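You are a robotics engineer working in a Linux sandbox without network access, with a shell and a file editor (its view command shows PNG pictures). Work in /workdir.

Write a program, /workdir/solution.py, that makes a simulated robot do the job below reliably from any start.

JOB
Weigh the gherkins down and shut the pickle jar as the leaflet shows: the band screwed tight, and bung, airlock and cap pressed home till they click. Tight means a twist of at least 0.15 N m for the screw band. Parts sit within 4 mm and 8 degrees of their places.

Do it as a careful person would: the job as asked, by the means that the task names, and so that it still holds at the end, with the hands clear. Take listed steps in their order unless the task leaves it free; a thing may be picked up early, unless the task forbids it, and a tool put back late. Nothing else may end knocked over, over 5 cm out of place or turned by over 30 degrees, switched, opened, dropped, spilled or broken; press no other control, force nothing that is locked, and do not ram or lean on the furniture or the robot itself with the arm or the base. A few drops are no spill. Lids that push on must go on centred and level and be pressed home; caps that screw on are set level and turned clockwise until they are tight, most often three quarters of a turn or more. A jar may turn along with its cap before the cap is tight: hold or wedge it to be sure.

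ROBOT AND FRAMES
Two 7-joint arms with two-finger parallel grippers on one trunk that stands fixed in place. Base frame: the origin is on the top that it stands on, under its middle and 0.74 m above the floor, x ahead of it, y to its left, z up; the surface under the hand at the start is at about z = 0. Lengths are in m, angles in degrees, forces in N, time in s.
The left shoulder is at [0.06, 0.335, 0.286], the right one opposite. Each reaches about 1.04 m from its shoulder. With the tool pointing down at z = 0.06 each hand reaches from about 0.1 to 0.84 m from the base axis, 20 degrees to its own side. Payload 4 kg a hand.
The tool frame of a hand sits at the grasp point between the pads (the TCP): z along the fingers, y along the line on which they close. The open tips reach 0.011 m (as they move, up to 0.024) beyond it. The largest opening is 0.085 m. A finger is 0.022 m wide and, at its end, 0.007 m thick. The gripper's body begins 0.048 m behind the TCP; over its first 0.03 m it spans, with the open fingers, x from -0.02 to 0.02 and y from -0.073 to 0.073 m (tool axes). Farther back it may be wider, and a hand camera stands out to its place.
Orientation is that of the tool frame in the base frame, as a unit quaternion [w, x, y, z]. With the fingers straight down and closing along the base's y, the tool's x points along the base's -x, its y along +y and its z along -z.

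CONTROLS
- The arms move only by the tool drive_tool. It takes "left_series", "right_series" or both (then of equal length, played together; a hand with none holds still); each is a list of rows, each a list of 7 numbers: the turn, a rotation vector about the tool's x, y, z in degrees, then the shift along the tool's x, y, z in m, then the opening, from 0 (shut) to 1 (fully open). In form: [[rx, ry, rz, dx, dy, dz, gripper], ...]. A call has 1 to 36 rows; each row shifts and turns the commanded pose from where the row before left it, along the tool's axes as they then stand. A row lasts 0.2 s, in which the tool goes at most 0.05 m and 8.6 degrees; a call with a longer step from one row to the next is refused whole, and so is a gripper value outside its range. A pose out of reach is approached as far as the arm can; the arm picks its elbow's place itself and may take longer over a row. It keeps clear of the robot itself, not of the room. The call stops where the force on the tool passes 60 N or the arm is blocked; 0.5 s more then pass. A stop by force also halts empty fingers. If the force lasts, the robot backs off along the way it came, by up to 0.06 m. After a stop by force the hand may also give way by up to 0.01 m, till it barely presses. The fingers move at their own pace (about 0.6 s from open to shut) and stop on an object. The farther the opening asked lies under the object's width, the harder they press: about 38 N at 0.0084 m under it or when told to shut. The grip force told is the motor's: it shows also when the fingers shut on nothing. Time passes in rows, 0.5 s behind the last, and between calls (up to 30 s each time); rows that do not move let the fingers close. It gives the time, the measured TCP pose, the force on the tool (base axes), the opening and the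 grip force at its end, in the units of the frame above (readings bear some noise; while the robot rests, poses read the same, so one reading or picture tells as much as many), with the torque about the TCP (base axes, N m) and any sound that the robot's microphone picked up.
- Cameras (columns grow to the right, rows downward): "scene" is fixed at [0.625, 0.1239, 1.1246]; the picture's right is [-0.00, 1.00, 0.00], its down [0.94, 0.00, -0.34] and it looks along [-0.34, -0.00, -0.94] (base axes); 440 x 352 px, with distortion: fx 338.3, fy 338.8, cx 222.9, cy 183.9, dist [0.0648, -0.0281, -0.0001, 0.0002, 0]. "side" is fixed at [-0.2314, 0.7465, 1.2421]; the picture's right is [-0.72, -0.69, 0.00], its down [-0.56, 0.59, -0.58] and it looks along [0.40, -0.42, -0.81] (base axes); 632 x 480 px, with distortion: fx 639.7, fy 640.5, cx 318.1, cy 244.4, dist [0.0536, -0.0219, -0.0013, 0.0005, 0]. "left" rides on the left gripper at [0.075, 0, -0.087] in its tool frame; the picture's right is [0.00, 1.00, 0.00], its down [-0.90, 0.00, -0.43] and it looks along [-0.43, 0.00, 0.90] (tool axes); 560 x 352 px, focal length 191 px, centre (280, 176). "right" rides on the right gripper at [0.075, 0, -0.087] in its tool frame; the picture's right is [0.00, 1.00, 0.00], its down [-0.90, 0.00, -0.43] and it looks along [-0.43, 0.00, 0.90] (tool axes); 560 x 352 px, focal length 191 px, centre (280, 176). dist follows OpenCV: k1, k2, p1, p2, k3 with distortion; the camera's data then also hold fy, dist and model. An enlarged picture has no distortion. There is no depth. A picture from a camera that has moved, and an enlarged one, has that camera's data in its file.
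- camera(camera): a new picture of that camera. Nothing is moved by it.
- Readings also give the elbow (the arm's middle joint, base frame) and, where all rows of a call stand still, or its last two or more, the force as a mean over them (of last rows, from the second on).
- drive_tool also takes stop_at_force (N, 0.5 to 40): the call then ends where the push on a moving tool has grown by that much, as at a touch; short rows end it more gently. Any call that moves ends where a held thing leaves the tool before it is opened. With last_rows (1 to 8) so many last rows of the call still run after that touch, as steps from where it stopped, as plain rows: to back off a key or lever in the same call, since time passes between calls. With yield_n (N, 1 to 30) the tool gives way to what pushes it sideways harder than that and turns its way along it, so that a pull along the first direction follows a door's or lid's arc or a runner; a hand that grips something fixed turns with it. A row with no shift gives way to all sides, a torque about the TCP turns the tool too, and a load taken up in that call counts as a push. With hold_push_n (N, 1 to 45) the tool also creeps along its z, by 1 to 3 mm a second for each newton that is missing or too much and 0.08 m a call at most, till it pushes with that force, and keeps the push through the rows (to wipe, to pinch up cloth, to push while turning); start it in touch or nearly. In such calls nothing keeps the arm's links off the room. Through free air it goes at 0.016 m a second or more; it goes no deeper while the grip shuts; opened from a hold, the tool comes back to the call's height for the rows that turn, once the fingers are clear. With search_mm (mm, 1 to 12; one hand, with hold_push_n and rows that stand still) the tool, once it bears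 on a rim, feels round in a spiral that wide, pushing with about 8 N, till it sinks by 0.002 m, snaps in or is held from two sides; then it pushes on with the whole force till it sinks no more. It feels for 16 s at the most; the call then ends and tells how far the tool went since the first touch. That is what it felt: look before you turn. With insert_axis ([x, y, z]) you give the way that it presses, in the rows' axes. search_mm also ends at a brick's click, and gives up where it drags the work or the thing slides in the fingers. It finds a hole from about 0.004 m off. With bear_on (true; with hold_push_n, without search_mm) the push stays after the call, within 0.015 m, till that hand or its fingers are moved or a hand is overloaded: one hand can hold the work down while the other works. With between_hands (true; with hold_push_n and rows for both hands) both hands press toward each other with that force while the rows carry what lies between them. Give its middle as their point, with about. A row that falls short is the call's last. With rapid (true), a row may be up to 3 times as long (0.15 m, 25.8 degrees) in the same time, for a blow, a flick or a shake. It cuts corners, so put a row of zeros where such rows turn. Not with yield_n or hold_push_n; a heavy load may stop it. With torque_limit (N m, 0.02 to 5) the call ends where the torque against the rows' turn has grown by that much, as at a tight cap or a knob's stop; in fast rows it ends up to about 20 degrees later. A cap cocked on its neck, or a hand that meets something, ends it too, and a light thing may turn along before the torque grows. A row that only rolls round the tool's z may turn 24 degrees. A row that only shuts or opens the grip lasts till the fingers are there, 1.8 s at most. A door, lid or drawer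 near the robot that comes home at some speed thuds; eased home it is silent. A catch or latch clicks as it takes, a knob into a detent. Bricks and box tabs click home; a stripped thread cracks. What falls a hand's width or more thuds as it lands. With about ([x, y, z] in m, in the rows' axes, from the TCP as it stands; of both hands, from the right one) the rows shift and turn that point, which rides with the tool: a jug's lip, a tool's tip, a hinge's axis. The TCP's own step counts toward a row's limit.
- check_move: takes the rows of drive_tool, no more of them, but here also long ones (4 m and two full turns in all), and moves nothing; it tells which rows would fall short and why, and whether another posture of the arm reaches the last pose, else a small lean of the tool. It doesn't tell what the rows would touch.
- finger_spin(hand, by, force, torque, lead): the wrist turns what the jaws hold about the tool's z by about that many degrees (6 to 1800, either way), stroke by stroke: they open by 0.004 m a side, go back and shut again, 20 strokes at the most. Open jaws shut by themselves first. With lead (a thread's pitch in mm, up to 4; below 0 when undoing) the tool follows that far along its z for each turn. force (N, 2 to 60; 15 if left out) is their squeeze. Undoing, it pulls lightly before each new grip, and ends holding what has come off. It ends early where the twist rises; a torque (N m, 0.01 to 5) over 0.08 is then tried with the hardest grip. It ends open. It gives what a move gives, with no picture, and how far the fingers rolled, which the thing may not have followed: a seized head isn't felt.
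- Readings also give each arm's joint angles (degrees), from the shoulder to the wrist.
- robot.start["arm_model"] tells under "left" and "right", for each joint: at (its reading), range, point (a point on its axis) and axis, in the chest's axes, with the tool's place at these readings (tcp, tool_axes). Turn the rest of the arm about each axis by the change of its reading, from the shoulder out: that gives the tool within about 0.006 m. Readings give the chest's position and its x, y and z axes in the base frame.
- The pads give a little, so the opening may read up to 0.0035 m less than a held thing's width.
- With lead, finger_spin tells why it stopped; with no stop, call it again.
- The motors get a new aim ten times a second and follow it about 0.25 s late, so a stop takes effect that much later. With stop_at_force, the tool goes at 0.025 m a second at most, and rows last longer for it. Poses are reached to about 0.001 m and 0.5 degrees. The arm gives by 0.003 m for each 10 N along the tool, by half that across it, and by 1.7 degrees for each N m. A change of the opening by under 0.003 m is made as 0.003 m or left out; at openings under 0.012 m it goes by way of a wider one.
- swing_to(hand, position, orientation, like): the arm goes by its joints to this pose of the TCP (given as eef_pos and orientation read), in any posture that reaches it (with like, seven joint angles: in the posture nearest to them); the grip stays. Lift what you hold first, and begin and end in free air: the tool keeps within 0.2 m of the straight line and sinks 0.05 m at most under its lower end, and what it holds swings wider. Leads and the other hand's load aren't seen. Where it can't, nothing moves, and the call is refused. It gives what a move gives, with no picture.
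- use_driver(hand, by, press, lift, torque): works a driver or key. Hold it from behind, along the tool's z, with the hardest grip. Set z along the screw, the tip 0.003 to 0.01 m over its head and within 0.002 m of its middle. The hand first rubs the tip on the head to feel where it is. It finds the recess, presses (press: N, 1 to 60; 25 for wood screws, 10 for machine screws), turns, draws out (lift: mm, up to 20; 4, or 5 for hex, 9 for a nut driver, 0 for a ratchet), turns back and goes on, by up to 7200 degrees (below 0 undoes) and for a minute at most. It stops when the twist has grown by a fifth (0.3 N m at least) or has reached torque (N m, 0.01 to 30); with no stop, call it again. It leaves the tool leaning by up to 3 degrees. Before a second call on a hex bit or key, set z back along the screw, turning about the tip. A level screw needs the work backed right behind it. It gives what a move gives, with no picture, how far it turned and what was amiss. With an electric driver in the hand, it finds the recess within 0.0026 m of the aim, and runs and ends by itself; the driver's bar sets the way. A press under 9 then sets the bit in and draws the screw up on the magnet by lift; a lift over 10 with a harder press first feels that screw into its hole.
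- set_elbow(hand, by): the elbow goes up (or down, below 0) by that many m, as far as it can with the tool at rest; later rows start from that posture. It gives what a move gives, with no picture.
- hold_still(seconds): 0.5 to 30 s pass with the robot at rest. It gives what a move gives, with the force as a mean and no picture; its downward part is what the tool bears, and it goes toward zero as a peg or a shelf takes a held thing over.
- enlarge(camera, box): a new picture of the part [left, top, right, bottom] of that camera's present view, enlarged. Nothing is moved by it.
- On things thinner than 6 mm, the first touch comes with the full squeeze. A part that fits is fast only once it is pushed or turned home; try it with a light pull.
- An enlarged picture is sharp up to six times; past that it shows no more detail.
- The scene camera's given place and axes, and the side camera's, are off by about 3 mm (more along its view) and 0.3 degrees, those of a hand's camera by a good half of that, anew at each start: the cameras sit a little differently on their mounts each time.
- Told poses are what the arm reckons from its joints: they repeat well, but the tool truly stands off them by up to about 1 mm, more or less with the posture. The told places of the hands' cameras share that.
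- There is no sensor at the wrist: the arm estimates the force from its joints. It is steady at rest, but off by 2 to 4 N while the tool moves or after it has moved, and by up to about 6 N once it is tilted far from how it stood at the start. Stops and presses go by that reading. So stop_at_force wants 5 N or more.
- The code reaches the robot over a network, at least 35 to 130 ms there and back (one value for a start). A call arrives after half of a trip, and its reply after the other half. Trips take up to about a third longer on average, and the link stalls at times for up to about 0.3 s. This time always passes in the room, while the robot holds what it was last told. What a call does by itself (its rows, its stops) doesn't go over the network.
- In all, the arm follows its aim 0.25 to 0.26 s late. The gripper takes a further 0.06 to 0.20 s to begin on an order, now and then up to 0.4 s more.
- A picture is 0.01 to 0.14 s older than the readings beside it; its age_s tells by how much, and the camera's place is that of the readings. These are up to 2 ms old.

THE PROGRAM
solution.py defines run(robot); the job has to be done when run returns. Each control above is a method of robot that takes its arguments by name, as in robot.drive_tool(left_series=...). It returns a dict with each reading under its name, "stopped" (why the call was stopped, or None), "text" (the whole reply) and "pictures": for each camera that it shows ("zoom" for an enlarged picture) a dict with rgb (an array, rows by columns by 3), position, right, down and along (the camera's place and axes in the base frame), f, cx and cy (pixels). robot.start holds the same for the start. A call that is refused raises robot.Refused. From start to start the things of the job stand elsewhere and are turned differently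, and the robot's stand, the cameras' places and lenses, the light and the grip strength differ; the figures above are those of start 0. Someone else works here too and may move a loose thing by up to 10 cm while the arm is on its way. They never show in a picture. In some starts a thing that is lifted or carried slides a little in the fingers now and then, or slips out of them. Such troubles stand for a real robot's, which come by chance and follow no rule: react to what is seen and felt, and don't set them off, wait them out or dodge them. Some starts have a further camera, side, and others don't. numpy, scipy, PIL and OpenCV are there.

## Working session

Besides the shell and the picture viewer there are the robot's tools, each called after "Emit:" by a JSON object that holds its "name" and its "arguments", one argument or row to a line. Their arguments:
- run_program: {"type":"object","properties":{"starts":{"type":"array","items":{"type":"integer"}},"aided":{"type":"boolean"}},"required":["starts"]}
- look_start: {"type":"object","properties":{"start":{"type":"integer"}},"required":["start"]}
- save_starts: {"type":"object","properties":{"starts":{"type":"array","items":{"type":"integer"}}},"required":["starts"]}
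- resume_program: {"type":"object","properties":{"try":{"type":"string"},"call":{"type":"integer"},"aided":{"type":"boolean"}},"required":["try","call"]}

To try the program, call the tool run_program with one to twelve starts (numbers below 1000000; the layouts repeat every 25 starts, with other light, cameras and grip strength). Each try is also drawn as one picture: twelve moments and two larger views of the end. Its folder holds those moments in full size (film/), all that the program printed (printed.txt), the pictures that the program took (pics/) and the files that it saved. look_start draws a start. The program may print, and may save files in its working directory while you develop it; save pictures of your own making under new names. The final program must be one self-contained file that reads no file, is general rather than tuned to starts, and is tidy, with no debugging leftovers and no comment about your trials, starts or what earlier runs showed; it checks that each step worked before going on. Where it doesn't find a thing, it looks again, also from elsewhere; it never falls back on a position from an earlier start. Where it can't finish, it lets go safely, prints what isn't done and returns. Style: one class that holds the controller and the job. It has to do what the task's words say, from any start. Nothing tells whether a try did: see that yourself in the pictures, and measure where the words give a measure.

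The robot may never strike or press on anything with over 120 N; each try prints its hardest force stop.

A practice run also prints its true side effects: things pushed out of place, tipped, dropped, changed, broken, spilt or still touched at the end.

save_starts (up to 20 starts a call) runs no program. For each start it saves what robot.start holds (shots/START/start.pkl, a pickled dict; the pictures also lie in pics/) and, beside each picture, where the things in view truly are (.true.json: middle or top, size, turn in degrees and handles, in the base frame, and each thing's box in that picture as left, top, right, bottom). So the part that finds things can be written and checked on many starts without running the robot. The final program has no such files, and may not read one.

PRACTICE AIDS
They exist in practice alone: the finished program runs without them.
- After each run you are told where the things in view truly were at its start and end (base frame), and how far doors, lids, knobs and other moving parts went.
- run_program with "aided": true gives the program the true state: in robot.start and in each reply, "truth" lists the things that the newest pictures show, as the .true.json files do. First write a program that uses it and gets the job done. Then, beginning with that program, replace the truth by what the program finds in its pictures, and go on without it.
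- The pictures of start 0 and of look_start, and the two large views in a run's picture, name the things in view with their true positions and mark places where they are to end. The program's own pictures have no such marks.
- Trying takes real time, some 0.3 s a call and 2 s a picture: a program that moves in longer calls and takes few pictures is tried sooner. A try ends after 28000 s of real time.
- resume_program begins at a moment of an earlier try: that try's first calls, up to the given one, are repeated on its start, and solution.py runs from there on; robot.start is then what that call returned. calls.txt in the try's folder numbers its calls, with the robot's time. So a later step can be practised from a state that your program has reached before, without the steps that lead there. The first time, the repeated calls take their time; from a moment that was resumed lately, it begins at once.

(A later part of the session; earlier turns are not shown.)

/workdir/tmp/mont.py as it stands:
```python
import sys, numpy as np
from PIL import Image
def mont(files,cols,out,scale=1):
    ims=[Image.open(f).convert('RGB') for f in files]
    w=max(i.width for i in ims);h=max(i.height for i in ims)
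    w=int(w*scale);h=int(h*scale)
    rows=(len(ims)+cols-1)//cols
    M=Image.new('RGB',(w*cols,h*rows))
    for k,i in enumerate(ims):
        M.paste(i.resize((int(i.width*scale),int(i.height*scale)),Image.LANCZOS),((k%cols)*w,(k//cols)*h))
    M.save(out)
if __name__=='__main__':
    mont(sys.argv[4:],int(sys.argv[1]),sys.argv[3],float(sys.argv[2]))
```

View /workdir/tmp/m1.png

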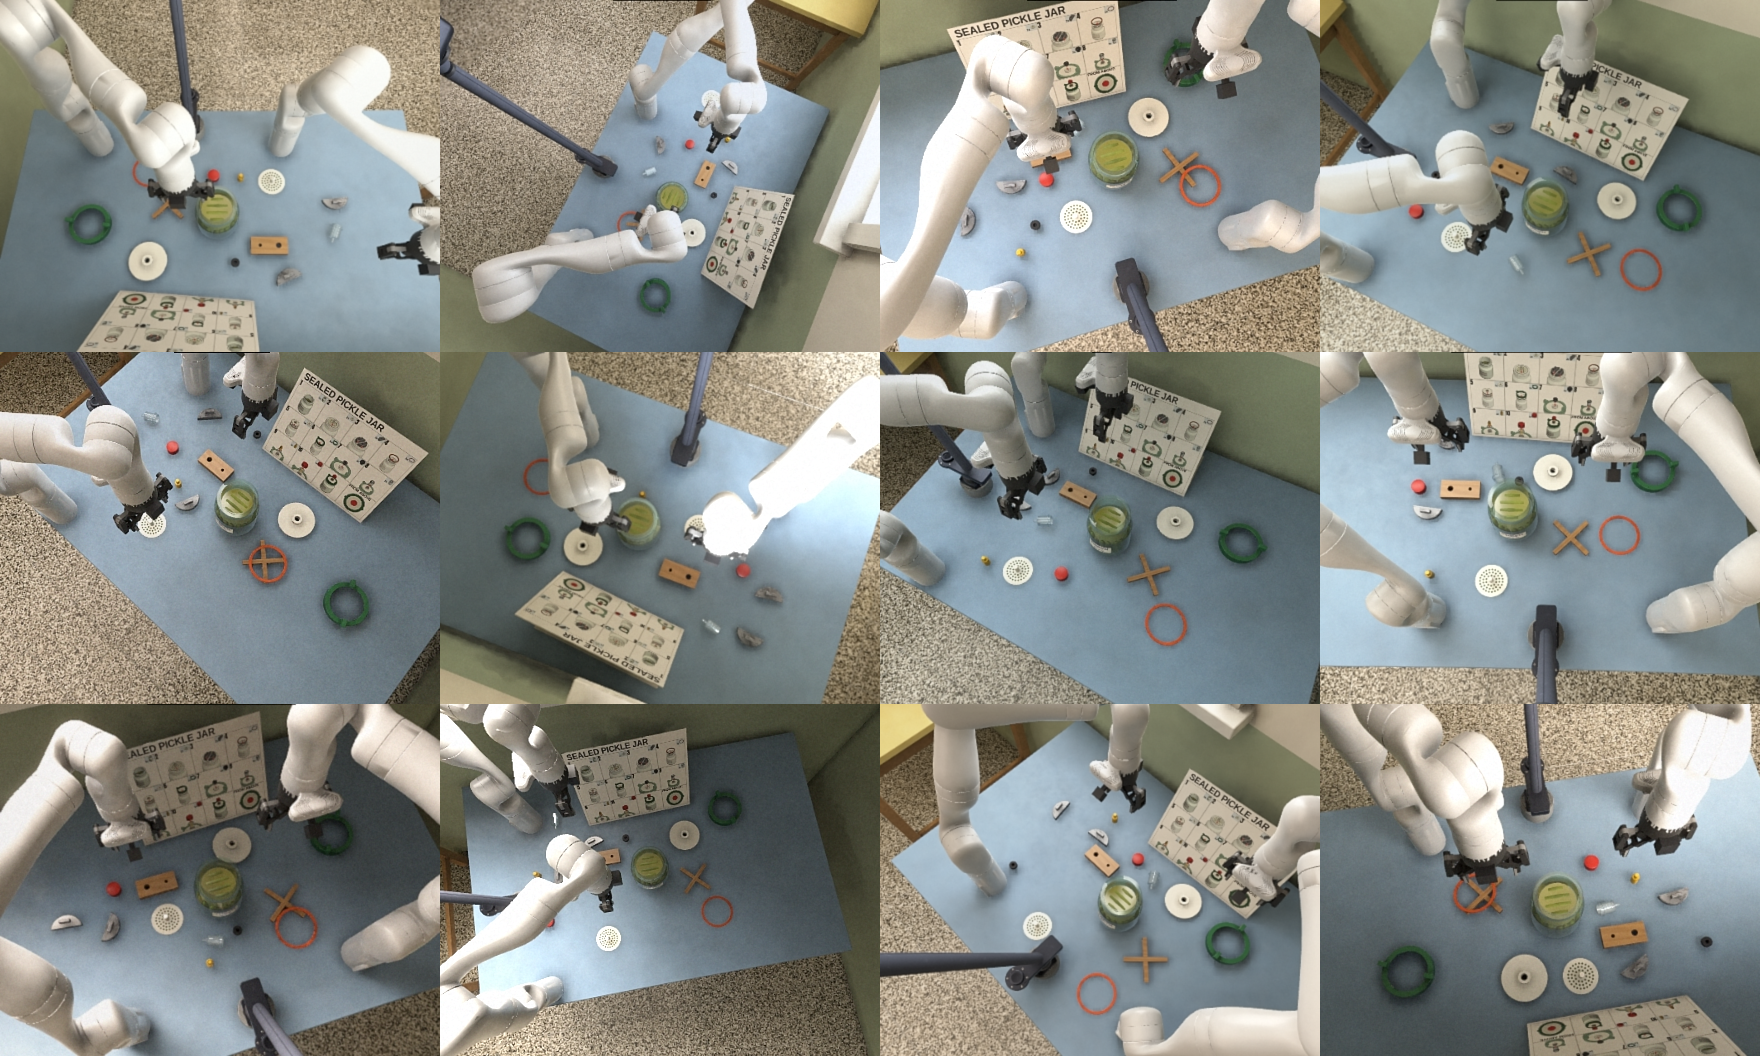

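```bash
cd /workdir; mkdir -p dev; cat > dev/base.py <<'E'
import numpy as np, cv2, json, pickle
from scipy.spatial.transform import Rotation as Rot
from PIL import Image

def qmat(q): return Rot.from_quat([q[1],q[2],q[3],q[0]]).as_matrix()
def mquat(R):
    x,y,z,w=Rot.from_matrix(R).as_quat(); return [float(w),float(x),float(y),float(z)]
def rz(a): return Rot.from_euler('z',a,degrees=True).as_matrix()
DOWN=np.diag([-1.,1,-1])
def down(yaw): return rz(yaw)@DOWN
class B:
    def __init__(s,robot):
        s.r=robot; s.st=dict(robot.start); s.g={h:min(1,robot.start[h+'_opening']/0.085) for h in('left','right')}
        s.truth={}; s.upd(robot.start)
    def upd(s,o):
        for k,v in o.items():
            if k!='pictures': s.st[k]=v
        if 'truth' in o:
            tr=o['truth']
            s.lasttruth=tr
        return o
    def pose(s,h): return np.array(s.st[h+'_eef_pos']),qmat(s.st[h+'_orientation'])
    def rows(s,h,p,R,g=None,v=0.045,w=8):
        p0,R0=s.pose(h)
        if g is not None: s.g[h]=g
        rv=Rot.from_matrix(R0.T@R).as_rotvec()
        n=int(max(1,np.ceil(np.linalg.norm(p-p0)/v),np.ceil(np.degrees(np.linalg.norm(rv))/w)))
        out=[];Rc=R0
        for i in range(n):
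            d=Rc.T@((p-p0)/n)
            out.append([*map(float,np.degrees(rv)/n),*map(float,d),float(s.g[h])])
            Rc=Rc@Rot.from_rotvec(rv/n).as_matrix()
        return out
    def move(s,h,p,R=None,g=None,v=0.045,w=8,**kw):
        p=np.array(p,float)
        if R is None: R=s.pose(h)[1]
        rows=s.rows(h,p,R,g,v,w)
        for i in range(0,len(rows),36):
            o=s.upd(s.r.drive_tool(**{h+'_series':rows[i:i+36]},**kw))
            if o['stopped']: break
        p1,R1=s.pose(h)
        print('move',h,np.round(p,4),'err',np.round((p1-p)*1000,1),round(np.degrees(Rot.from_matrix(R.T@R1).magnitude()),2),o['stopped'],s.st[h+'_wrist_force'],s.st[h+'_opening'],list(o.get('pictures',{})))
        return o
    def save(s,pic,name):
        Image.fromarray(np.asarray(pic['rgb'],np.uint8)).save(name+'.png')
        json.dump({k:(v.tolist() if hasattr(v,'tolist') else v) for k,v in pic.items() if k!='rgb'},open(name+'.json','w'))
def proj(pic,P):
    d=np.asarray(P,float)-pic['position']
    z=d@pic['along']
    return np.stack([pic['cx']+pic['f']*(d@pic['right'])/z,pic['cy']+pic['f']*(d@pic['down'])/z],-1)
E
cat dev/base.py > solution.py; cat >> solution.py <<'E'
def run(robot):
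    b=B(robot)
    print(robot.start['truth'] if 'truth' in robot.start else None)
    print([m for m in dir(robot) if not m.startswith('_')])
    R=Rot.from_euler('y',-35,degrees=True).as_matrix()@DOWN
    o=b.move('right',[0.46,0.0,0.40],R)
    print(o['text']); print(o.keys())
    o=robot.camera(camera='right'); pic=o['pictures']['right']; b.save(pic,'leaf_all')
    print(o['text'])
    c=proj(pic,[0.68,0,0.133]); print(c)
    o=robot.enlarge(camera='right',box=[int(c[0]-130),int(c[1]-90),int(c[0]+130),int(c[1]+90)]); b.save(o['pictures']['zoom'],'leaf_z'); print(o['text'])
    k=0
    for dy in(-45,0,45):
        for dx in(-70,0,70):
            o=robot.enlarge(camera='right',box=[int(c[0]+dx-46),int(c[1]+dy-29),int(c[0]+dx+46),int(c[1]+dy+29)]); b.save(o['pictures']['zoom'],'leaf_%d'%k);k+=1
E
```

```text
(no output)
```

Emit:
{"name": "run_program", "arguments": {
  "starts": [0],
  "aided": true
}}

```text
start 0: the program ran to its end; ended at 4 s after 12 calls; force stops 0; side effects: none; picture: runs/002_start0/film.png
truly, at the start (base frame, m): pressing grid middle [0.203, 0.29, 0.018], turned 108.0 degrees; marble weight middle [0.522, 0.323, 0.016], turned -157.0 degrees; marble weight middle [0.287, 0.504, 0.016], turned 6.0 degrees; rubber seal middle [0.162, -0.144, 0.002], turned 178.0 degrees; jar lid middle [0.479, -0.124, 0.013], turned 178.0 degrees; airlock float middle [0.194, 0.18, 0.022], turned 2.0 degrees; screw band middle [0.359, -0.322, 0.023], turned -98.0 degrees; rubber bung middle [0.485, 0.158, 0.011], turned -22.0 degrees; airlock cup middle [0.392, 0.485, 0.018], turned -101.0 degrees; airlock cap middle [0.184, 0.085, 0.012], turned -88.0 degrees; pickle jar middle [0.34, 0.1, 0.088], turned -90.0 degrees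; seal holder middle [0.285, -0.07, 0.006], turned -45.0 degrees; leaflet middle [0.68, -0.001, 0.133], turned -94.0 degrees; airlock holder middle [0.43, 0.27, 0.01], turned -90.0 degrees
truly, at the end (base frame, m): pressing grid middle [0.203, 0.29, 0.018], turned 108.0 degrees; marble weight middle [0.522, 0.323, 0.016], turned -157.0 degrees; marble weight middle [0.287, 0.504, 0.016], turned 6.0 degrees; rubber seal middle [0.162, -0.144, 0.002], turned 178.0 degrees; jar lid middle [0.479, -0.124, 0.013], turned 178.0 degrees; airlock float middle [0.194, 0.18, 0.022], turned 2.0 degrees; screw band middle [0.359, -0.322, 0.023], turned -98.0 degrees; rubber bung middle [0.485, 0.158, 0.011], turned -22.0 degrees; airlock cup middle [0.392, 0.485, 0.018], turned -101.0 degrees; airlock cap middle [0.184, 0.085, 0.012], turned -88.0 degrees; pickle jar middle [0.34, 0.1, 0.088], turned -90.0 degrees; leaflet middle [0.68, -0.001, 0.133], turned -94.0 degrees; airlock holder middle [0.43, 0.27, 0.01], turned -90.0 degrees; seal holder middle [0.285, -0.07, 0.006], turned -45.0 degrees
0.322, 0.023], 'size': [0.148, 0.132, 0.046], 'yaw': -98.0, 'tilt': 0, 'foot_top_z': [0.0, 0.046]}, {'name': 'rubber bung', 'centre': [0.485, 0.158, 0.011], 'size': [0.028, 0.028, 0.022], 'yaw': -22.0, 'tilt': 0, 'foot_top_z': [0.0, 0.022]}, {'name': 'airlock cup', 'centre': [0.392, 0.485, 0.018], 'size': [0.041, 0.041, 0.062], 'yaw': -101.0, 'tilt': 84, 'foot_top_z': [-0.012, 0.049]}, {'name': 'airlock cap', 'centre': [0.184, 0.085, 0.012], 'size': [0.042, 0.042, 0.023], 'yaw': -88.0, 'tilt': 0, 'foot_top_z': [0.0, 0.023]}, {'name': 'pickle jar', 'centre': [0.34, 0.1, 0.088], 'size': [0.14, 0.14, 0.175], 'yaw': -90.0, 'tilt': 0, 'foot_top_z': [0.0, 0.175]}, {'name': 'seal holder',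 'centre': [0.285, -0.07, 0.006], 'size': [0.14, 0.14, 0.012], 'yaw': -45.0, 'tilt': 0, 'foot_top_z': [0.0, 0.012]}, {'name': 'leaflet', 'centre': [0.68, -0.001, 0.133], 'size': [0.42, 0.193, 0.265], 'yaw': -94.0, 'tilt': 0, 'foot_top_z': [0.0, 0.265]}, {'name': 'airlock holder', 'centre': [0.43, 0.27, 0.01], 'size': [0.12, 0.056, 0.02], 'yaw': -90.0, 'tilt': 0, 'foot_top_z': [0.0, 0.02]}]
['Refused', 'start']
move right [0.46 0.   0.4 ] err [-0.2 -0.   0. ] 0.46 None [-0.8, -2.1, -0.3] 0.0851 []
t: 1.6
left_eef_pos: [0.5022, 0.5418, 0.3052]
left_orientation: [-0.001, 0.001, 1.0, 0.0]
left_wrist_force: [-0.1, 0.0, 0.0]
left_wrist_torque: [-0.01, -0.02, 0.0]
left_opening: 0.0851
left_gripper_force: 0.1
left_joint angles: [2.0, 29.8, 47.7, 75.2, -21.6, 84.3, -136.0]
left_elbow: [0.2729, 0.33, 0.6491]
right_eef_pos: [0.4598, -0.0, 0.4]
right_orientation: [0.297, 0.001, 0.955, 0.0]
right_wrist_force: [-0.8, -2.1, -0.3]
right_wrist_torque: [-0.18, -0.1, 0.2]
right_opening: 0.0851
right_gripper_force: 0.2
right_joint angles: [59.4, 11.9, 4.8, 85.9, 30.1, 64.1, 115.9]
right_elbow: [0.1089, -0.258, 0.697]
right joints allow a turn about the tool's z of: [360.0, -60.0]
chest position: [-0.0, 0.0001, 0.2857]
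chest axes: [[1.0, 0.0, 0.0], [0.0, 1.0, 0.0], [0.0, 0.0, 1.0]]
dict_keys(['stopped', 'text', 't', 'left_eef_pos', 'left_orientation', 'left_wrist_force', 'left_wrist_torque', 'left_opening', 'left_gripper_force', 'left_joint angles', 'left_elbow', 'right_eef_pos', 'right_orientation', 'right_wrist_force', 'right_wrist_torque', 'right_opening', 'right_gripper_force', 'right_joint angles', 'right_elbow', "right joints allow a turn about the tool's z of", 'chest position', 'chest axes', 'truth', 'pictures'])
taken
[279.89132366 135.90003614]
1.96 times; it has an f, cx and cy of its own
```

```bash
cd /workdir; ls runs/002_start0 runs/002_start0/*/; cat runs/002_start0/calls.txt | cut -c1-200
```

```text
runs/002_start0:
calls.txt
film
film.png
leaf_0.json
leaf_0.png
leaf_1.json
leaf_1.png
leaf_2.json
leaf_2.png
leaf_3.json
leaf_3.png
leaf_4.json
leaf_4.png
leaf_5.json
leaf_5.png
leaf_6.json
leaf_6.png
leaf_7.json
leaf_7.png
leaf_8.json
leaf_8.png
leaf_all.json
leaf_all.png
leaf_z.json
leaf_z.png
pics
printed.txt
solution.py

runs/002_start0/film/:
00_0s.png
01_0s.png
02_0s.png
03_0s.png
04_0s.png
05_0s.png
06_4s.png
07_4s.png
08_4s.png
09_4s.png
10_4s.png
11_4s.png

runs/002_start0/pics/:
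000_left.json
000_left.png
000_right.json
000_right.png
000_scene.json
000_scene.png
000_side.json
000_side.png
002_right.json
002_right.png
003_zoom.json
003_zoom.png
004_zoom.json
004_zoom.png
005_zoom.json
005_zoom.png
006_zoom.json
006_zoom.png
007_zoom.json
007_zoom.png
008_zoom.json
008_zoom.png
009_zoom.json
009_zoom.png
010_zoom.json
010_zoom.png
011_zoom.json
011_zoom.png
012_zoom.json
012_zoom.png
1 1.6 s drive_tool
2 1.7 s camera
3 1.9 s enlarge
4 2.2 s enlarge
5 2.4 s enlarge
6 2.7 s enlarge
7 2.9 s enlarge
8 3.1 s enlarge
9 3.4 s enlarge
10 3.6 s enlarge
11 3.9 s enlarge
12 4.1 s enlarge
```

View /workdir/runs/002_start0/leaf_z.png

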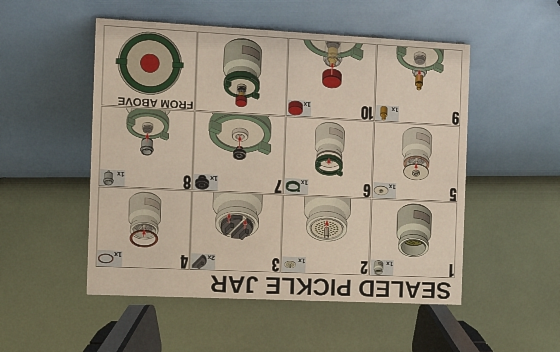

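```bash
cd /workdir; python3 tmp/mont.py 3 1.2 tmp/m1.png runs/002_start0/leaf_{0..8}.png; cat runs/002_start0/leaf_0.json; python3 -c "
from PIL import Image; print(Image.open('runs/002_start0/leaf_0.png').size,Image.open('runs/002_start0/leaf_z.png').size)"
```

```text
{"position": [0.3471, 0.0, 0.4284], "right": [-0.0001, 1.0, 0.0004], "down": [0.4954, -0.0003, 0.8686], "along": [0.8686, 0.0003, -0.4954], "f": 1160.7, "cx": 710.9, "cy": 697.9, "age_s": 0.037}(560, 352) (560, 352)
```

View /workdir/tmp/m1.png

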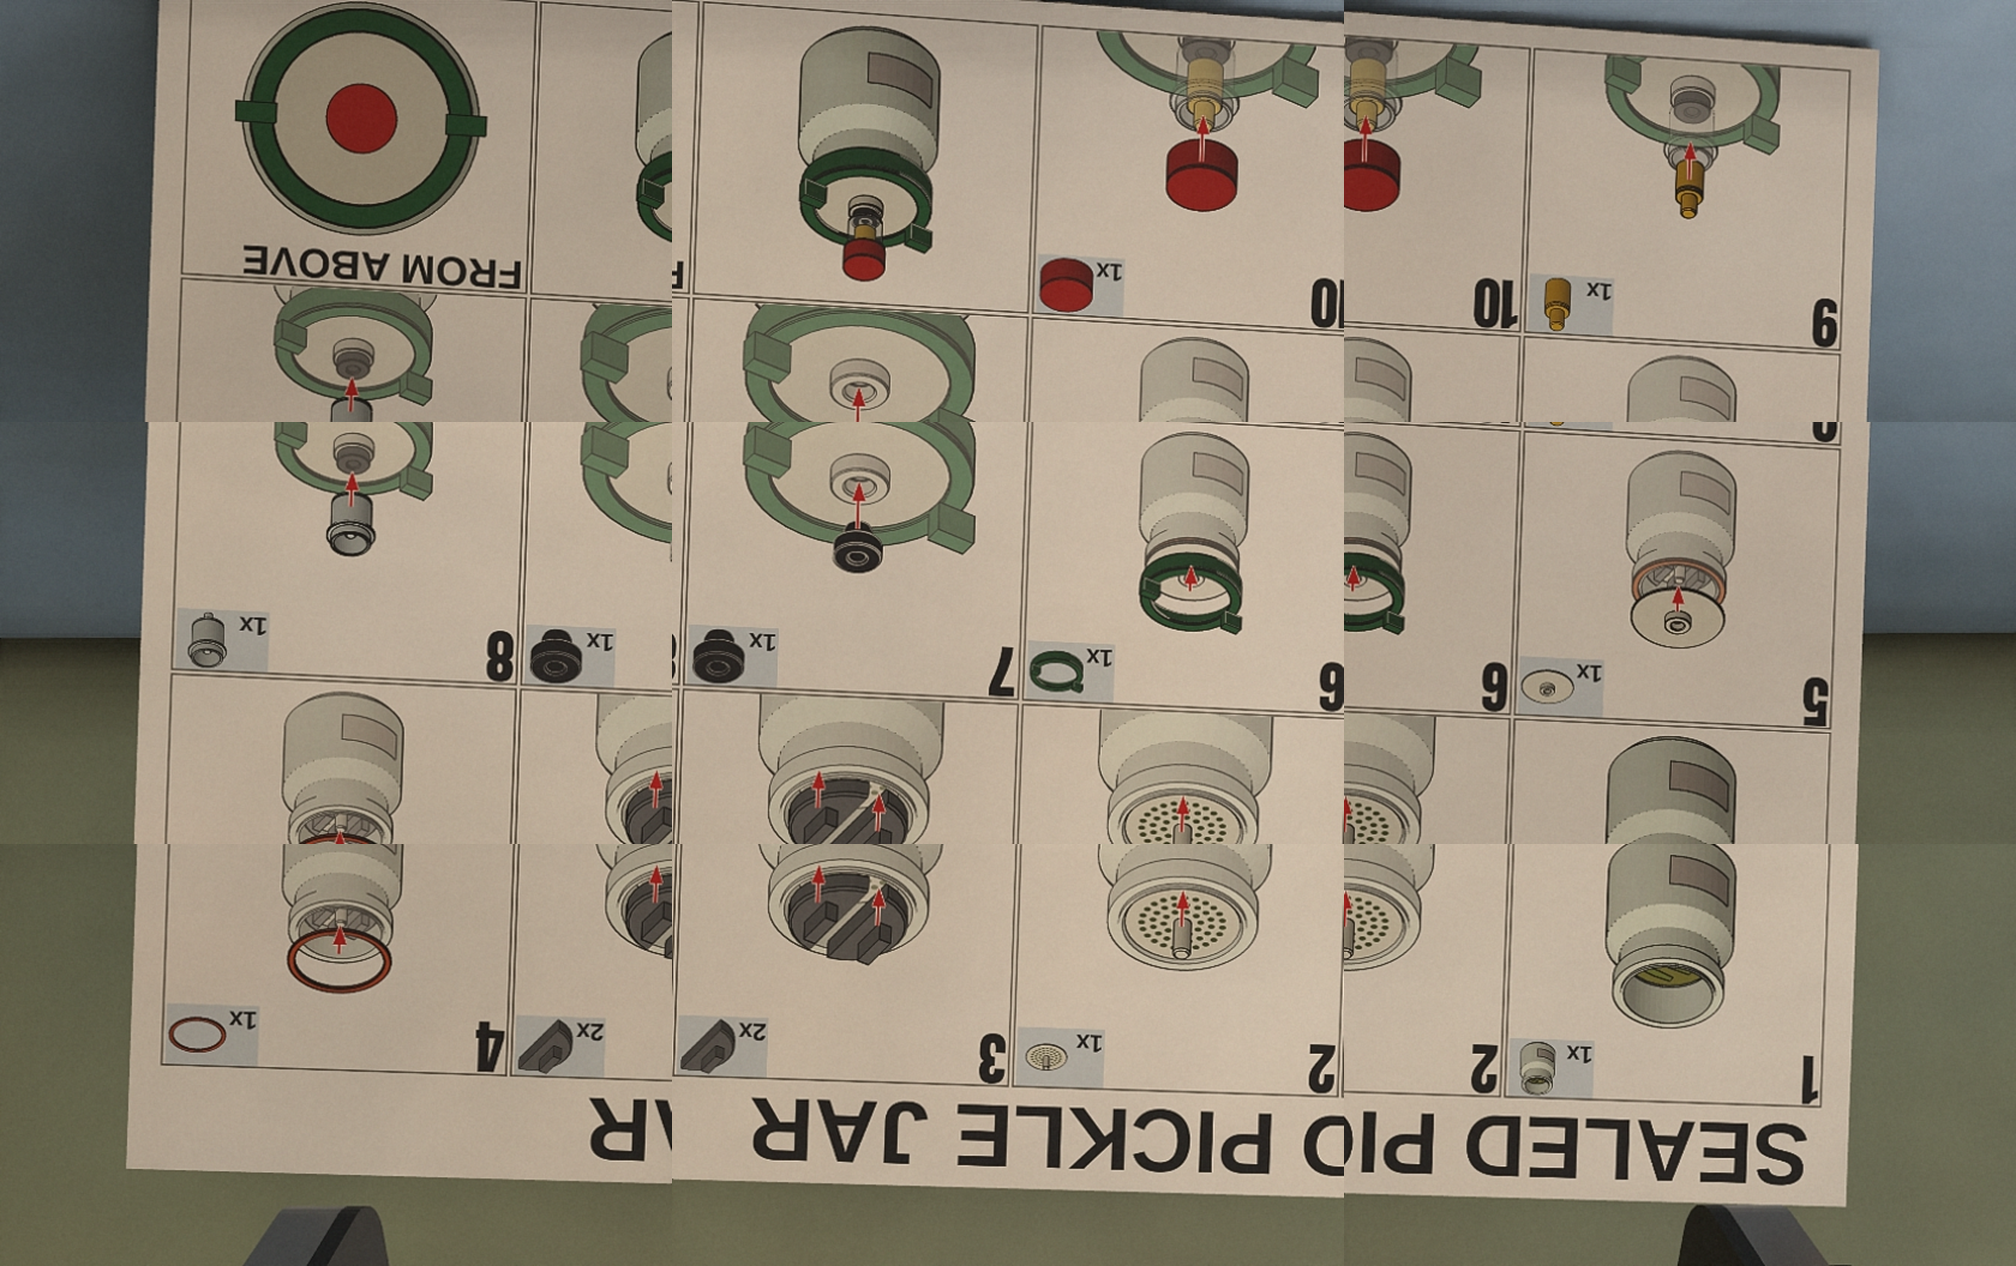

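```bash
cd /workdir; cat dev/base.py > solution.py; cat >> solution.py <<'E'
def zoom(b,h,P,half,name):
    o=b.r.camera(camera=h) if not hasattr(b,'cam') or b.cam is None else None
    if o: b.cam=o['pictures'][h]
    pic=b.cam
    c=proj(pic,P); d=(np.array(P)-pic['position'])@pic['along']
    hh=max(29.4,pic['f']*half/d); hw=hh*560/352
    o=b.r.enlarge(camera=h,box=[int(c[0]-hw),int(c[1]-hh),int(c[0]+hw),int(c[1]+hh)]); b.save(o['pictures']['zoom'],name)
def run(robot):
    b=B(robot)
    R=Rot.from_euler('y',-35,degrees=True).as_matrix()@DOWN
    # leaflet plane
    pic=json.load(open('/dev/null')) if False else None
    ref=dict(position=np.array([0.3471,0,0.4284]),right=np.array([0,1,0.]),down=np.array([0.4954,0,0.8686]),along=np.array([0.8686,0,-0.4954]))
    for j,y in enumerate((-0.1,0.1)):
        b.move('right',[0.56,y,0.30],R); b.cam=None
        for r,(x,z) in enumerate(((0.70,0.195),(0.665,0.12),(0.63,0.045))):
            for c,dy in enumerate((-0.05,0.05)):
                zoom(b,'right',[x-0.07*(y+dy)*-1*-1*-1,y+dy,z],0.05,'L%d_%d'%(r,3-(2*j+c)))
E
```

```text
(no output)
```

Emit:
{"name": "run_program", "arguments": {
  "starts": [0]
}}

```text
start 0: the program ran to its end; ended at 7 s after 16 calls; force stops 0; side effects: none; picture: runs/003_start0/film.png
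truly, at the start (base frame, m): pressing grid middle [0.203, 0.29, 0.018], turned 108.0 degrees; marble weight middle [0.522, 0.323, 0.016], turned -157.0 degrees; marble weight middle [0.287, 0.504, 0.016], turned 6.0 degrees; rubber seal middle [0.162, -0.144, 0.002], turned 178.0 degrees; jar lid middle [0.479, -0.124, 0.013], turned 178.0 degrees; airlock float middle [0.194, 0.18, 0.022], turned 2.0 degrees; screw band middle [0.359, -0.322, 0.023], turned -98.0 degrees; rubber bung middle [0.485, 0.158, 0.011], turned -22.0 degrees; airlock cup middle [0.392, 0.485, 0.018], turned -101.0 degrees; airlock cap middle [0.184, 0.085, 0.012], turned -88.0 degrees; pickle jar middle [0.34, 0.1, 0.088], turned -90.0 degrees; seal holder middle [0.285, -0.07, 0.006], turned -45.0 degrees; leaflet middle [0.68, -0.001, 0.133], turned -94.0 degrees; airlock holder middle [0.43, 0.27, 0.01], turned -90.0 degrees
truly, at the end (base frame, m): pressing grid middle [0.203, 0.29, 0.018], turned 108.0 degrees; marble weight middle [0.522, 0.323, 0.016], turned -157.0 degrees; marble weight middle [0.287, 0.504, 0.016], turned 6.0 degrees; rubber seal middle [0.162, -0.144, 0.002], turned 178.0 degrees; jar lid middle [0.479, -0.124, 0.013], turned 178.0 degrees; airlock float middle [0.194, 0.18, 0.022], turned 2.0 degrees; screw band middle [0.359, -0.322, 0.023], turned -98.0 degrees; rubber bung middle [0.485, 0.158, 0.011], turned -22.0 degrees; airlock cup middle [0.392, 0.485, 0.018], turned -101.0 degrees; airlock cap middle [0.184, 0.085, 0.012], turned -88.0 degrees; leaflet middle [0.68, -0.001, 0.133], turned -94.0 degrees; pickle jar middle [0.34, 0.1, 0.088], turned -90.0 degrees; airlock holder middle [0.43, 0.27, 0.01], turned -90.0 degrees; seal holder middle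 [0.285, -0.07, 0.006], turned -45.0 degrees
move right [ 0.56 -0.1   0.3 ] err [-0.5 -0.3 -0.1] 0.31 None [-0.3, -2.6, 0.8] 0.0851 []
move right [0.56 0.1  0.3 ] err [-0.6  0.8  0.1] 0.2 None [1.1, -1.7, 0.6] 0.0851 []
```

Emit:
{"name": "look_start", "arguments": {
  "start": 4
}}

```text
t: 0.0
left_eef_pos: [0.4216, 0.1841, 0.305]
left_orientation: [0.0, 0.0, 1.0, 0.0]
left_wrist_force: [0.0, 0.0, 0.0]
left_wrist_torque: [0.0, 0.0, 0.0]
left_opening: 0.0852
left_gripper_force: 0.1
left_joint angles: [-8.8, 15.8, -39.8, 92.4, 10.3, 75.6, 147.4]
left_elbow: [0.1679, 0.3539, 0.6919]
right_eef_pos: [0.419, -0.189, 0.3777]
right_orientation: [0.0, 0.0, 1.0, 0.0]
right_wrist_force: [0.0, 0.0, 0.0]
right_wrist_torque: [0.0, 0.0, 0.0]
right_opening: 0.0852
right_gripper_force: 0.1
right_joint angles: [-23.5, 19.1, -63.5, 81.2, 17.0, 90.0, 141.3]
right_elbow: [0.178, -0.3909, 0.6851]
chest position: [-0.0001, 0.0001, 0.2859]
chest axes: [[1.0, -0.0002, 0.0], [0.0002, 1.0, 0.0], [0.0, 0.0, 1.0]]
pictures: runs/004_start4/pics/000_scene.png, runs/004_start4/pics/000_right.png, runs/004_start4/pics/000_left.png, runs/004_start4/pics/000_side.png
```

```bash
cd /workdir; python3 - <<'E'
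from PIL import Image
M=Image.new('RGB',(480*4,352*3))
for r in range(3):
    for c in range(4):
        M.paste(Image.open(f'runs/003_start0/L{r}_{c}.png').rotate(180).crop((40,0,520,352)).point(lambda v:min(255,int(v*1.4))),(c*480,r*352))
M.save('tmp/m1.png')
E
python3 tmp/mont.py 2 1.4 tmp/m2.png runs/004_start4/pics/*.png
```

```text
(no output)
```

View /workdir/tmp/m1.png

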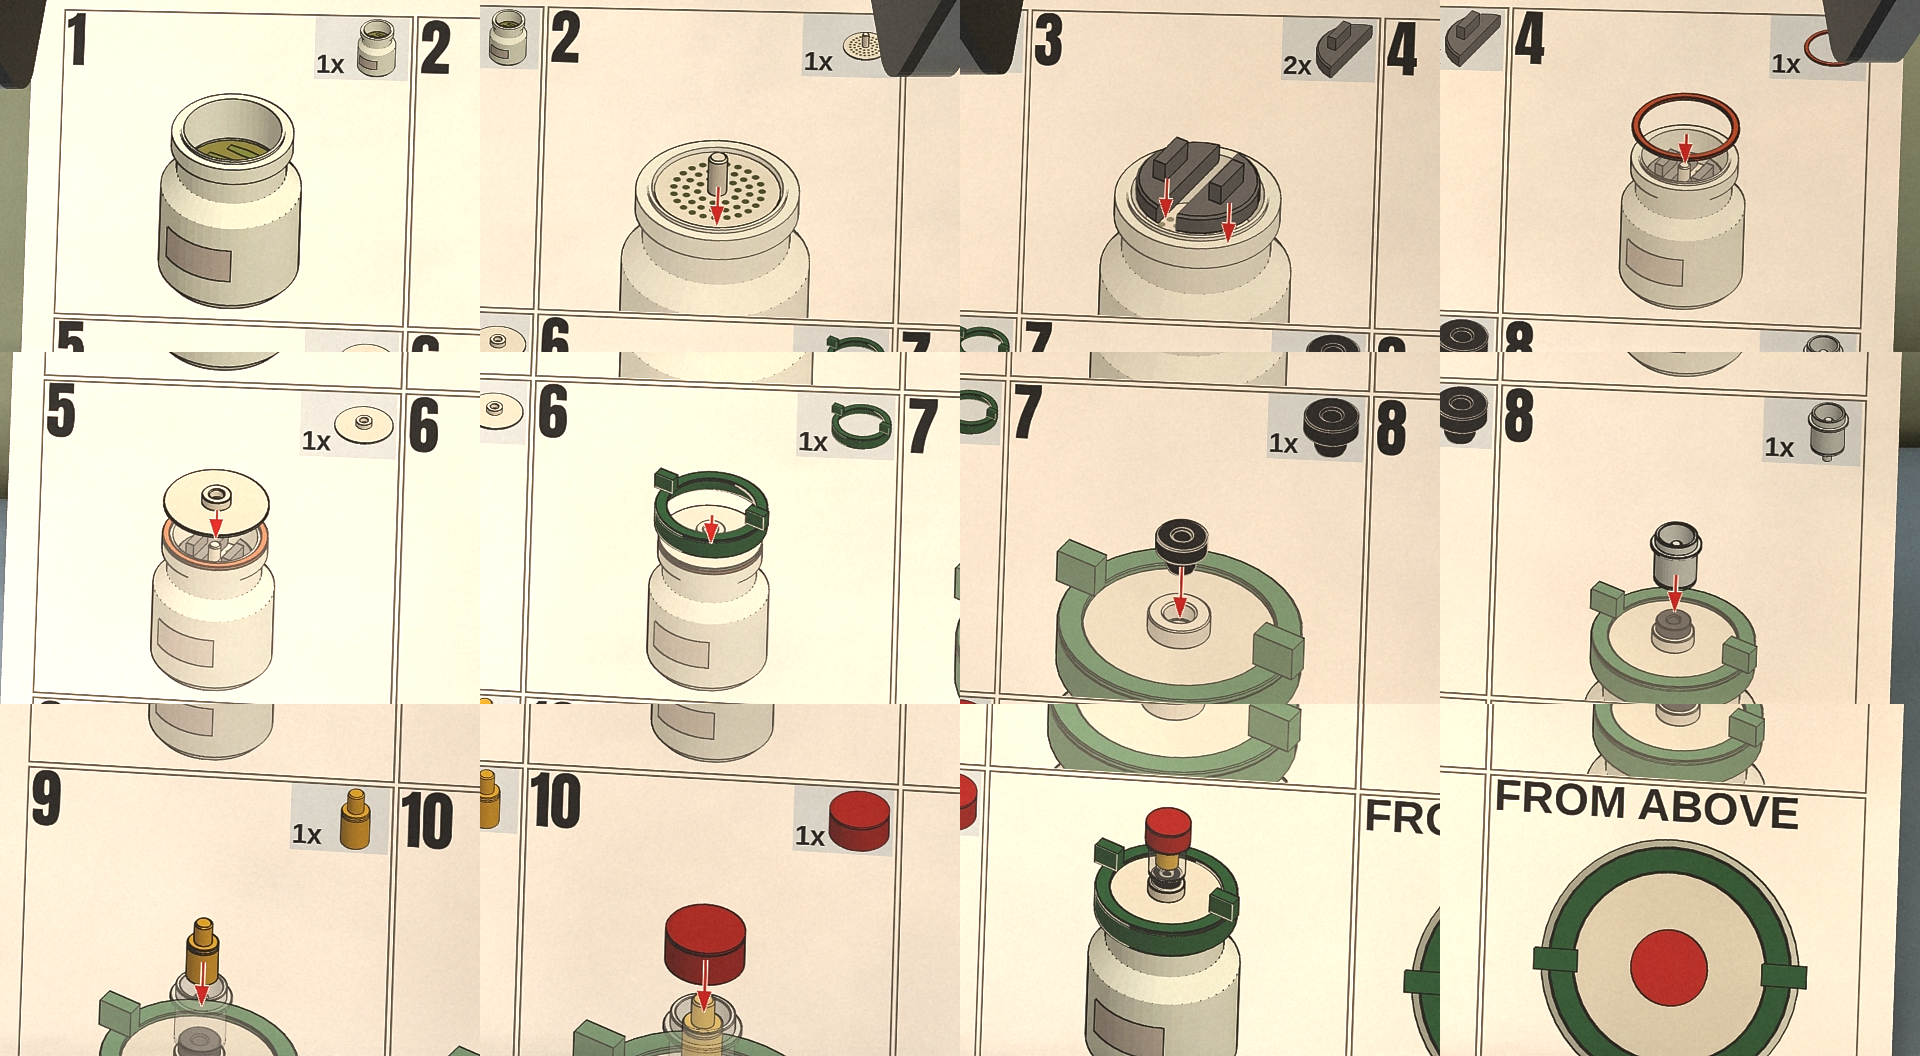

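View /workdir/runs/003_start0/film.png

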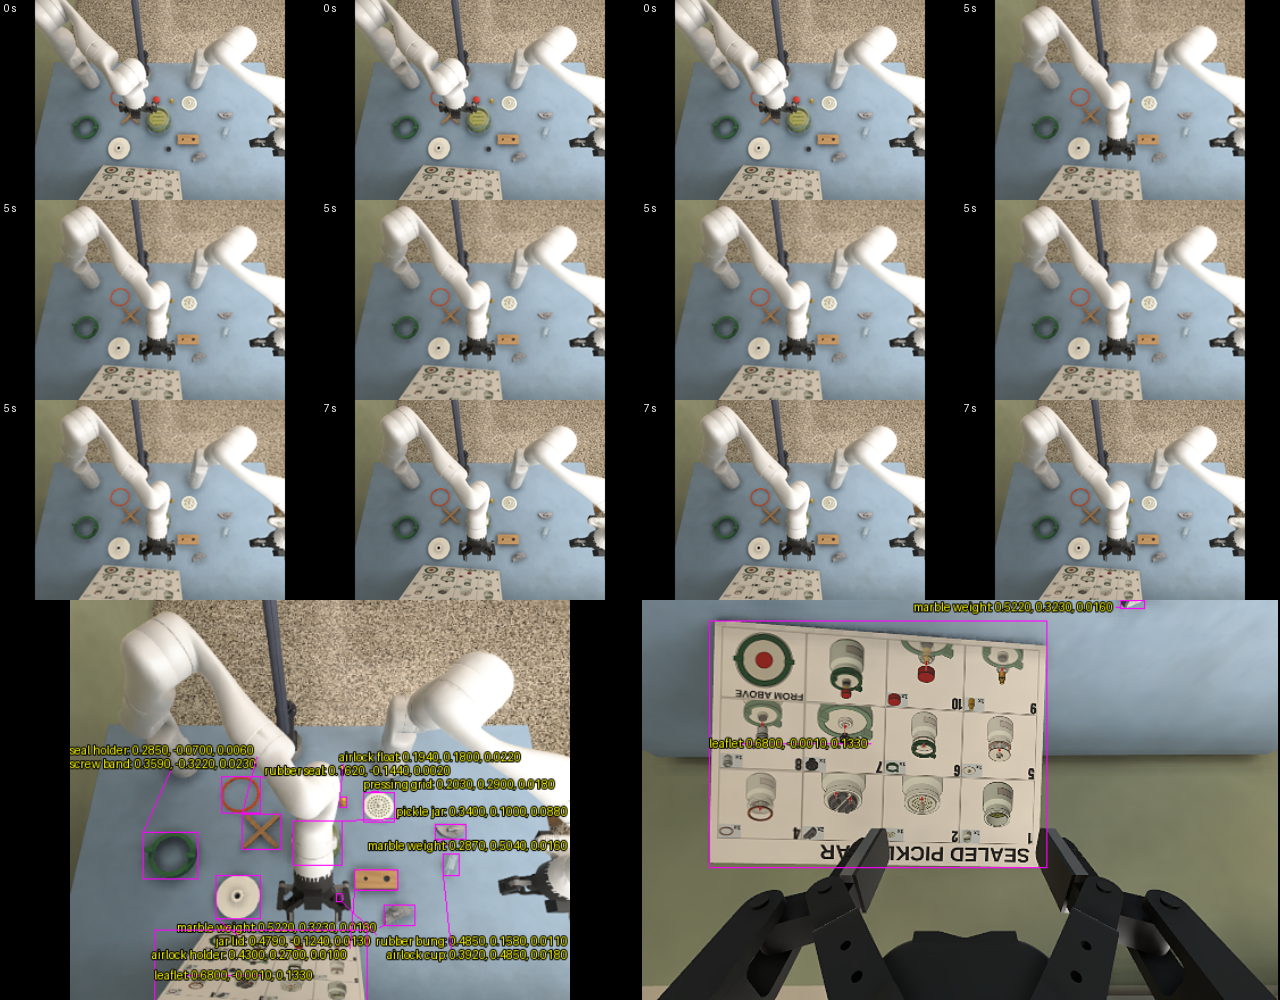

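```bash
cd /workdir; cat >> dev/base.py <<'E'
CAMP=np.array([0.075,0,-0.087]); CAMA=np.array([-0.4305,0,0.9026])
def lookpose(P,d,yaw,tilt):
    """tool pose whose camera looks at P from d, tool tilted by tilt from down (camera is 25.5 more)"""
    R=rz(yaw)@Rot.from_euler('y',-tilt,degrees=True).as_matrix()@DOWN
    c=np.array(P)-d*(R@CAMA)
    return c-R@CAMP,R
def campic(b,h):
    p,R=b.pose(h)
    return dict(position=p+R@CAMP,right=R[:,1],down=R@np.array([-0.9026,0,-0.4305]),along=R@CAMA,f=191.2,cx=280,cy=176)
def zoom(b,h,P,half,name=None):
    pic=campic(b,h)
    c=proj(pic,P); d=(np.array(P)-pic['position'])@pic['along']
    hh=max(29.4,pic['f']*half/d); hw=hh*560/352
    c=np.clip(c,[hw,hh],[560-hw,352-hh])
    o=b.upd(b.r.enlarge(camera=h,box=[int(c[0]-hw),int(c[1]-hh),int(c[0]+hw),int(c[1]+hh)]))
    if name: b.save(o['pictures']['zoom'],name)
    return o['pictures']['zoom']
E
cat dev/base.py > solution.py; cat >> solution.py <<'E'
def run(robot):
    b=B(robot)
    T={}
    for t in robot.start['truth']: T.setdefault(t['name'],t)
    def see(h,name,half,views,z=None):
        P=np.array(T[name]['centre'])
        if z: P[2]=z
        for k,(d,yaw,tilt) in enumerate(views):
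            p,R=lookpose(P,d,yaw,tilt)
            p0,_=b.pose(h)
            b.move(h,[p0[0],p0[1],max(p0[2],0.28)]); b.move(h,[p[0],p[1],max(p[2],0.28)],R); b.move(h,p,R)
            zoom(b,h,P,half,name.replace(' ','_')+'_%d'%k)
    see('right','pickle jar',0.075,[(0.27,0,-25.5),(0.25,0,15)],0.175)
    see('right','pickle jar',0.11,[(0.25,70,50)],0.12)
    see('right','jar lid',0.07,[(0.25,0,-25.5),(0.25,-90,35)])
    see('right','screw band',0.08,[(0.25,0,-25.5),(0.25,0,25)])
    see('right','rubber seal',0.07,[(0.25,0,-25.5),(0.25,0,0)])
    b.move('right',[0.3,-0.3,0.3],DOWN)
    see('left','pressing grid',0.055,[(0.22,0,-25.5),(0.22,180,25)])
    see('left','airlock cup',0.04,[(0.2,0,-25.5),(0.22,0,25),(0.22,-90,25)])
    see('left','marble weight',0.05,[(0.2,0,-25.5),(0.22,0,25),(0.22,-70,25)])
    see('left','airlock holder',0.05,[(0.2,0,-25.5)])
    see('left','rubber bung',0.03,[(0.2,0,-25.5),(0.2,-70,25)])
    see('left','airlock float',0.03,[(0.2,-90,-25.5),(0.2,-90,25)])
    see('left','airlock cap',0.03,[(0.2,-90,-25.5),(0.2,-90,25)])
E
```

```text
(no output)
```

Emit:
{"name": "run_program", "arguments": {
  "starts": [0],
  "aided": true
}}

```text
start 0: the program ran to its end; ended at 133 s after 97 calls; force stops 0; side effects: none; picture: runs/005_start0/film.png
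truly, at the start (base frame, m): pressing grid middle [0.203, 0.29, 0.018], turned 108.0 degrees; marble weight middle [0.522, 0.323, 0.016], turned -157.0 degrees; marble weight middle [0.287, 0.504, 0.016], turned 6.0 degrees; rubber seal middle [0.162, -0.144, 0.002], turned 178.0 degrees; jar lid middle [0.479, -0.124, 0.013], turned 178.0 degrees; airlock float middle [0.194, 0.18, 0.022], turned 2.0 degrees; screw band middle [0.359, -0.322, 0.023], turned -98.0 degrees; rubber bung middle [0.485, 0.158, 0.011], turned -22.0 degrees; airlock cup middle [0.392, 0.485, 0.018], turned -101.0 degrees; airlock cap middle [0.184, 0.085, 0.012], turned -88.0 degrees; pickle jar middle [0.34, 0.1, 0.088], turned -90.0 degrees; seal holder middle [0.285, -0.07, 0.006], turned -45.0 degrees; leaflet middle [0.68, -0.001, 0.133], turned -94.0 degrees; airlock holder middle [0.43, 0.27, 0.01], turned -90.0 degrees
truly, at the end (base frame, m): pressing grid middle [0.203, 0.29, 0.018], turned 108.0 degrees; marble weight middle [0.522, 0.323, 0.016], turned -157.0 degrees; marble weight middle [0.287, 0.504, 0.016], turned 6.0 degrees; rubber seal middle [0.162, -0.144, 0.002], turned 178.0 degrees; jar lid middle [0.479, -0.124, 0.013], turned 178.0 degrees; airlock float middle [0.194, 0.18, 0.022], turned 2.0 degrees; screw band middle [0.359, -0.322, 0.023], turned -98.0 degrees; rubber bung middle [0.485, 0.158, 0.011], turned -22.0 degrees; airlock cup middle [0.392, 0.485, 0.018], turned -101.0 degrees; airlock cap middle [0.184, 0.085, 0.012], turned -88.0 degrees; pickle jar middle [0.34, 0.1, 0.088], turned -90.0 degrees; seal holder middle [0.285, -0.07, 0.006], turned -45.0 degrees; airlock holder middle [0.43, 0.27, 0.01], turned -90.0 degrees
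4.0 None [-1.8, 0.7, 0.3] 0.0851 []
move left [0.548 0.332 0.28 ] err [-0.9  0.1  0.1] 0.22 None [-0.6, 1.2, 0.1] 0.0851 []
move left [0.457 0.323 0.28 ] err [0.2 0.2 1.3] 0.27 None [1.4, -0.1, 0.2] 0.0851 []
move left [0.457  0.323  0.1088] err [-0.5  0.  -0.8] 0.24 None [-0.1, 0.1, 0.8] 0.0851 []
move left [0.4565 0.323  0.28  ] err [-0.2 -0.4  0.3] 0.21 None [0.9, 0.8, -0.2] 0.0851 []
move left [0.4998 0.3841 0.28  ] err [ 1.1  0.5 -0.8] 0.46 None [0.8, 0.4, 0.8] 0.0851 []
move left [0.4998 0.3841 0.1088] err [ 0.7 -0.2  0. ] 0.42 None [0.5, 1.8, 1.5] 0.0851 []
move left [0.5005 0.3839 0.28  ] err [-0.4 -1.   0.5] 0.49 None [0.5, 0.9, -0.7] 0.0851 []
move left [0.4602 0.27   0.28  ] err [ 5.5 17.7  0. ] 11.94 None [0.2, 0.7, 0.5] 0.0851 []
move left [0.4602 0.27   0.0992] err [  4.6  18.3 168.9] 11.61 None [0.2, 1.4, 1.8] 0.0851 []
move left [0.4648 0.2883 0.28  ] err [ 0.1 -0.3  0.4] 0.16 None [-1.6, 1.8, -0.2] 0.0851 []
move left [0.5152 0.158  0.28  ] err [-49.3 128.9   0. ] 11.61 None [-1.9, 1.4, 0.3] 0.0851 []
move left [0.5152 0.158  0.1002] err [-48.7 127.6 175.9] 11.67 None [-1.6, 1.5, 0.5] 0.0851 []
move left [0.4665 0.2856 0.28  ] err [-0.1 -0.2 -0.5] 0.16 None [-1.5, 1.4, 0.1] 0.0851 []
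move left [0.468  0.2046 0.28  ] err [0.6 1.  0. ] 0.26 None [-0.2, 0.3, 0.6] 0.0851 []
move left [0.468  0.2046 0.0911] err [-1.3 -1.2  0. ] 0.28 None [-0.9, 1.4, 0.8] 0.0851 []
move left [0.4667 0.2034 0.28  ] err [-0.3  0.8  0.2] 0.49 None [0.4, -0.1, 1.1] 0.0851 []
move left [0.194  0.1498 0.28  ] err [ 0.3 -0.2  0.6] 0.32 None [0.3, 0.5, 1.1] 0.0851 []
move left [0.194  0.1498 0.1112] err [-0.4 -0.1  0.2] 0.33 None [-0.7, -0.7, 3.0] 0.0851 []
move left [0.1936 0.1497 0.28  ] err [-0.5  0.4  0.2] 0.79 None [-0.4, -1.1, -0.7] 0.0851 []
move left [0.194  0.2296 0.28  ] err [-0.3  0.3  0.3] 0.6 None [-1.4, 1.0, 0.8] 0.0851 []
move left [0.194  0.2296 0.1021] err [ -0.3  -0.2 111.1] 0.53 None [-0.4, 0.4, 1.1] 0.0851 []
move left [0.1937 0.2294 0.28  ] err [-0.1 -0.2 -0.5] 0.18 None [0.5, 1.0, -0.4] 0.0851 []
move left [0.184  0.0548 0.28  ] err [-1.   0.4  0.3] 0.18 None [-1.4, -0.3, 1.1] 0.0851 []
move left [0.184  0.0548 0.1012] err [-0.7  0.1 -0.1] 0.58 None [0.1, 1.0, 0.8] 0.0851 []
move left [0.1833 0.0549 0.28  ] err [-0.4  0.5  0.2] 0.28 None [-1.7, -1.1, -0.8] 0.0851 []
move left [0.184  0.1346 0.28  ] err [ 0.9 -0.1 -0.7] 0.46 None [0.7, -1.0, 0.3] 0.0851 []
move left [0.184  0.1346 0.0921] err [  0.7  -1.1 101.7] 0.49 None [-0.2, 1.3, 0.9] 0.0851 []
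```

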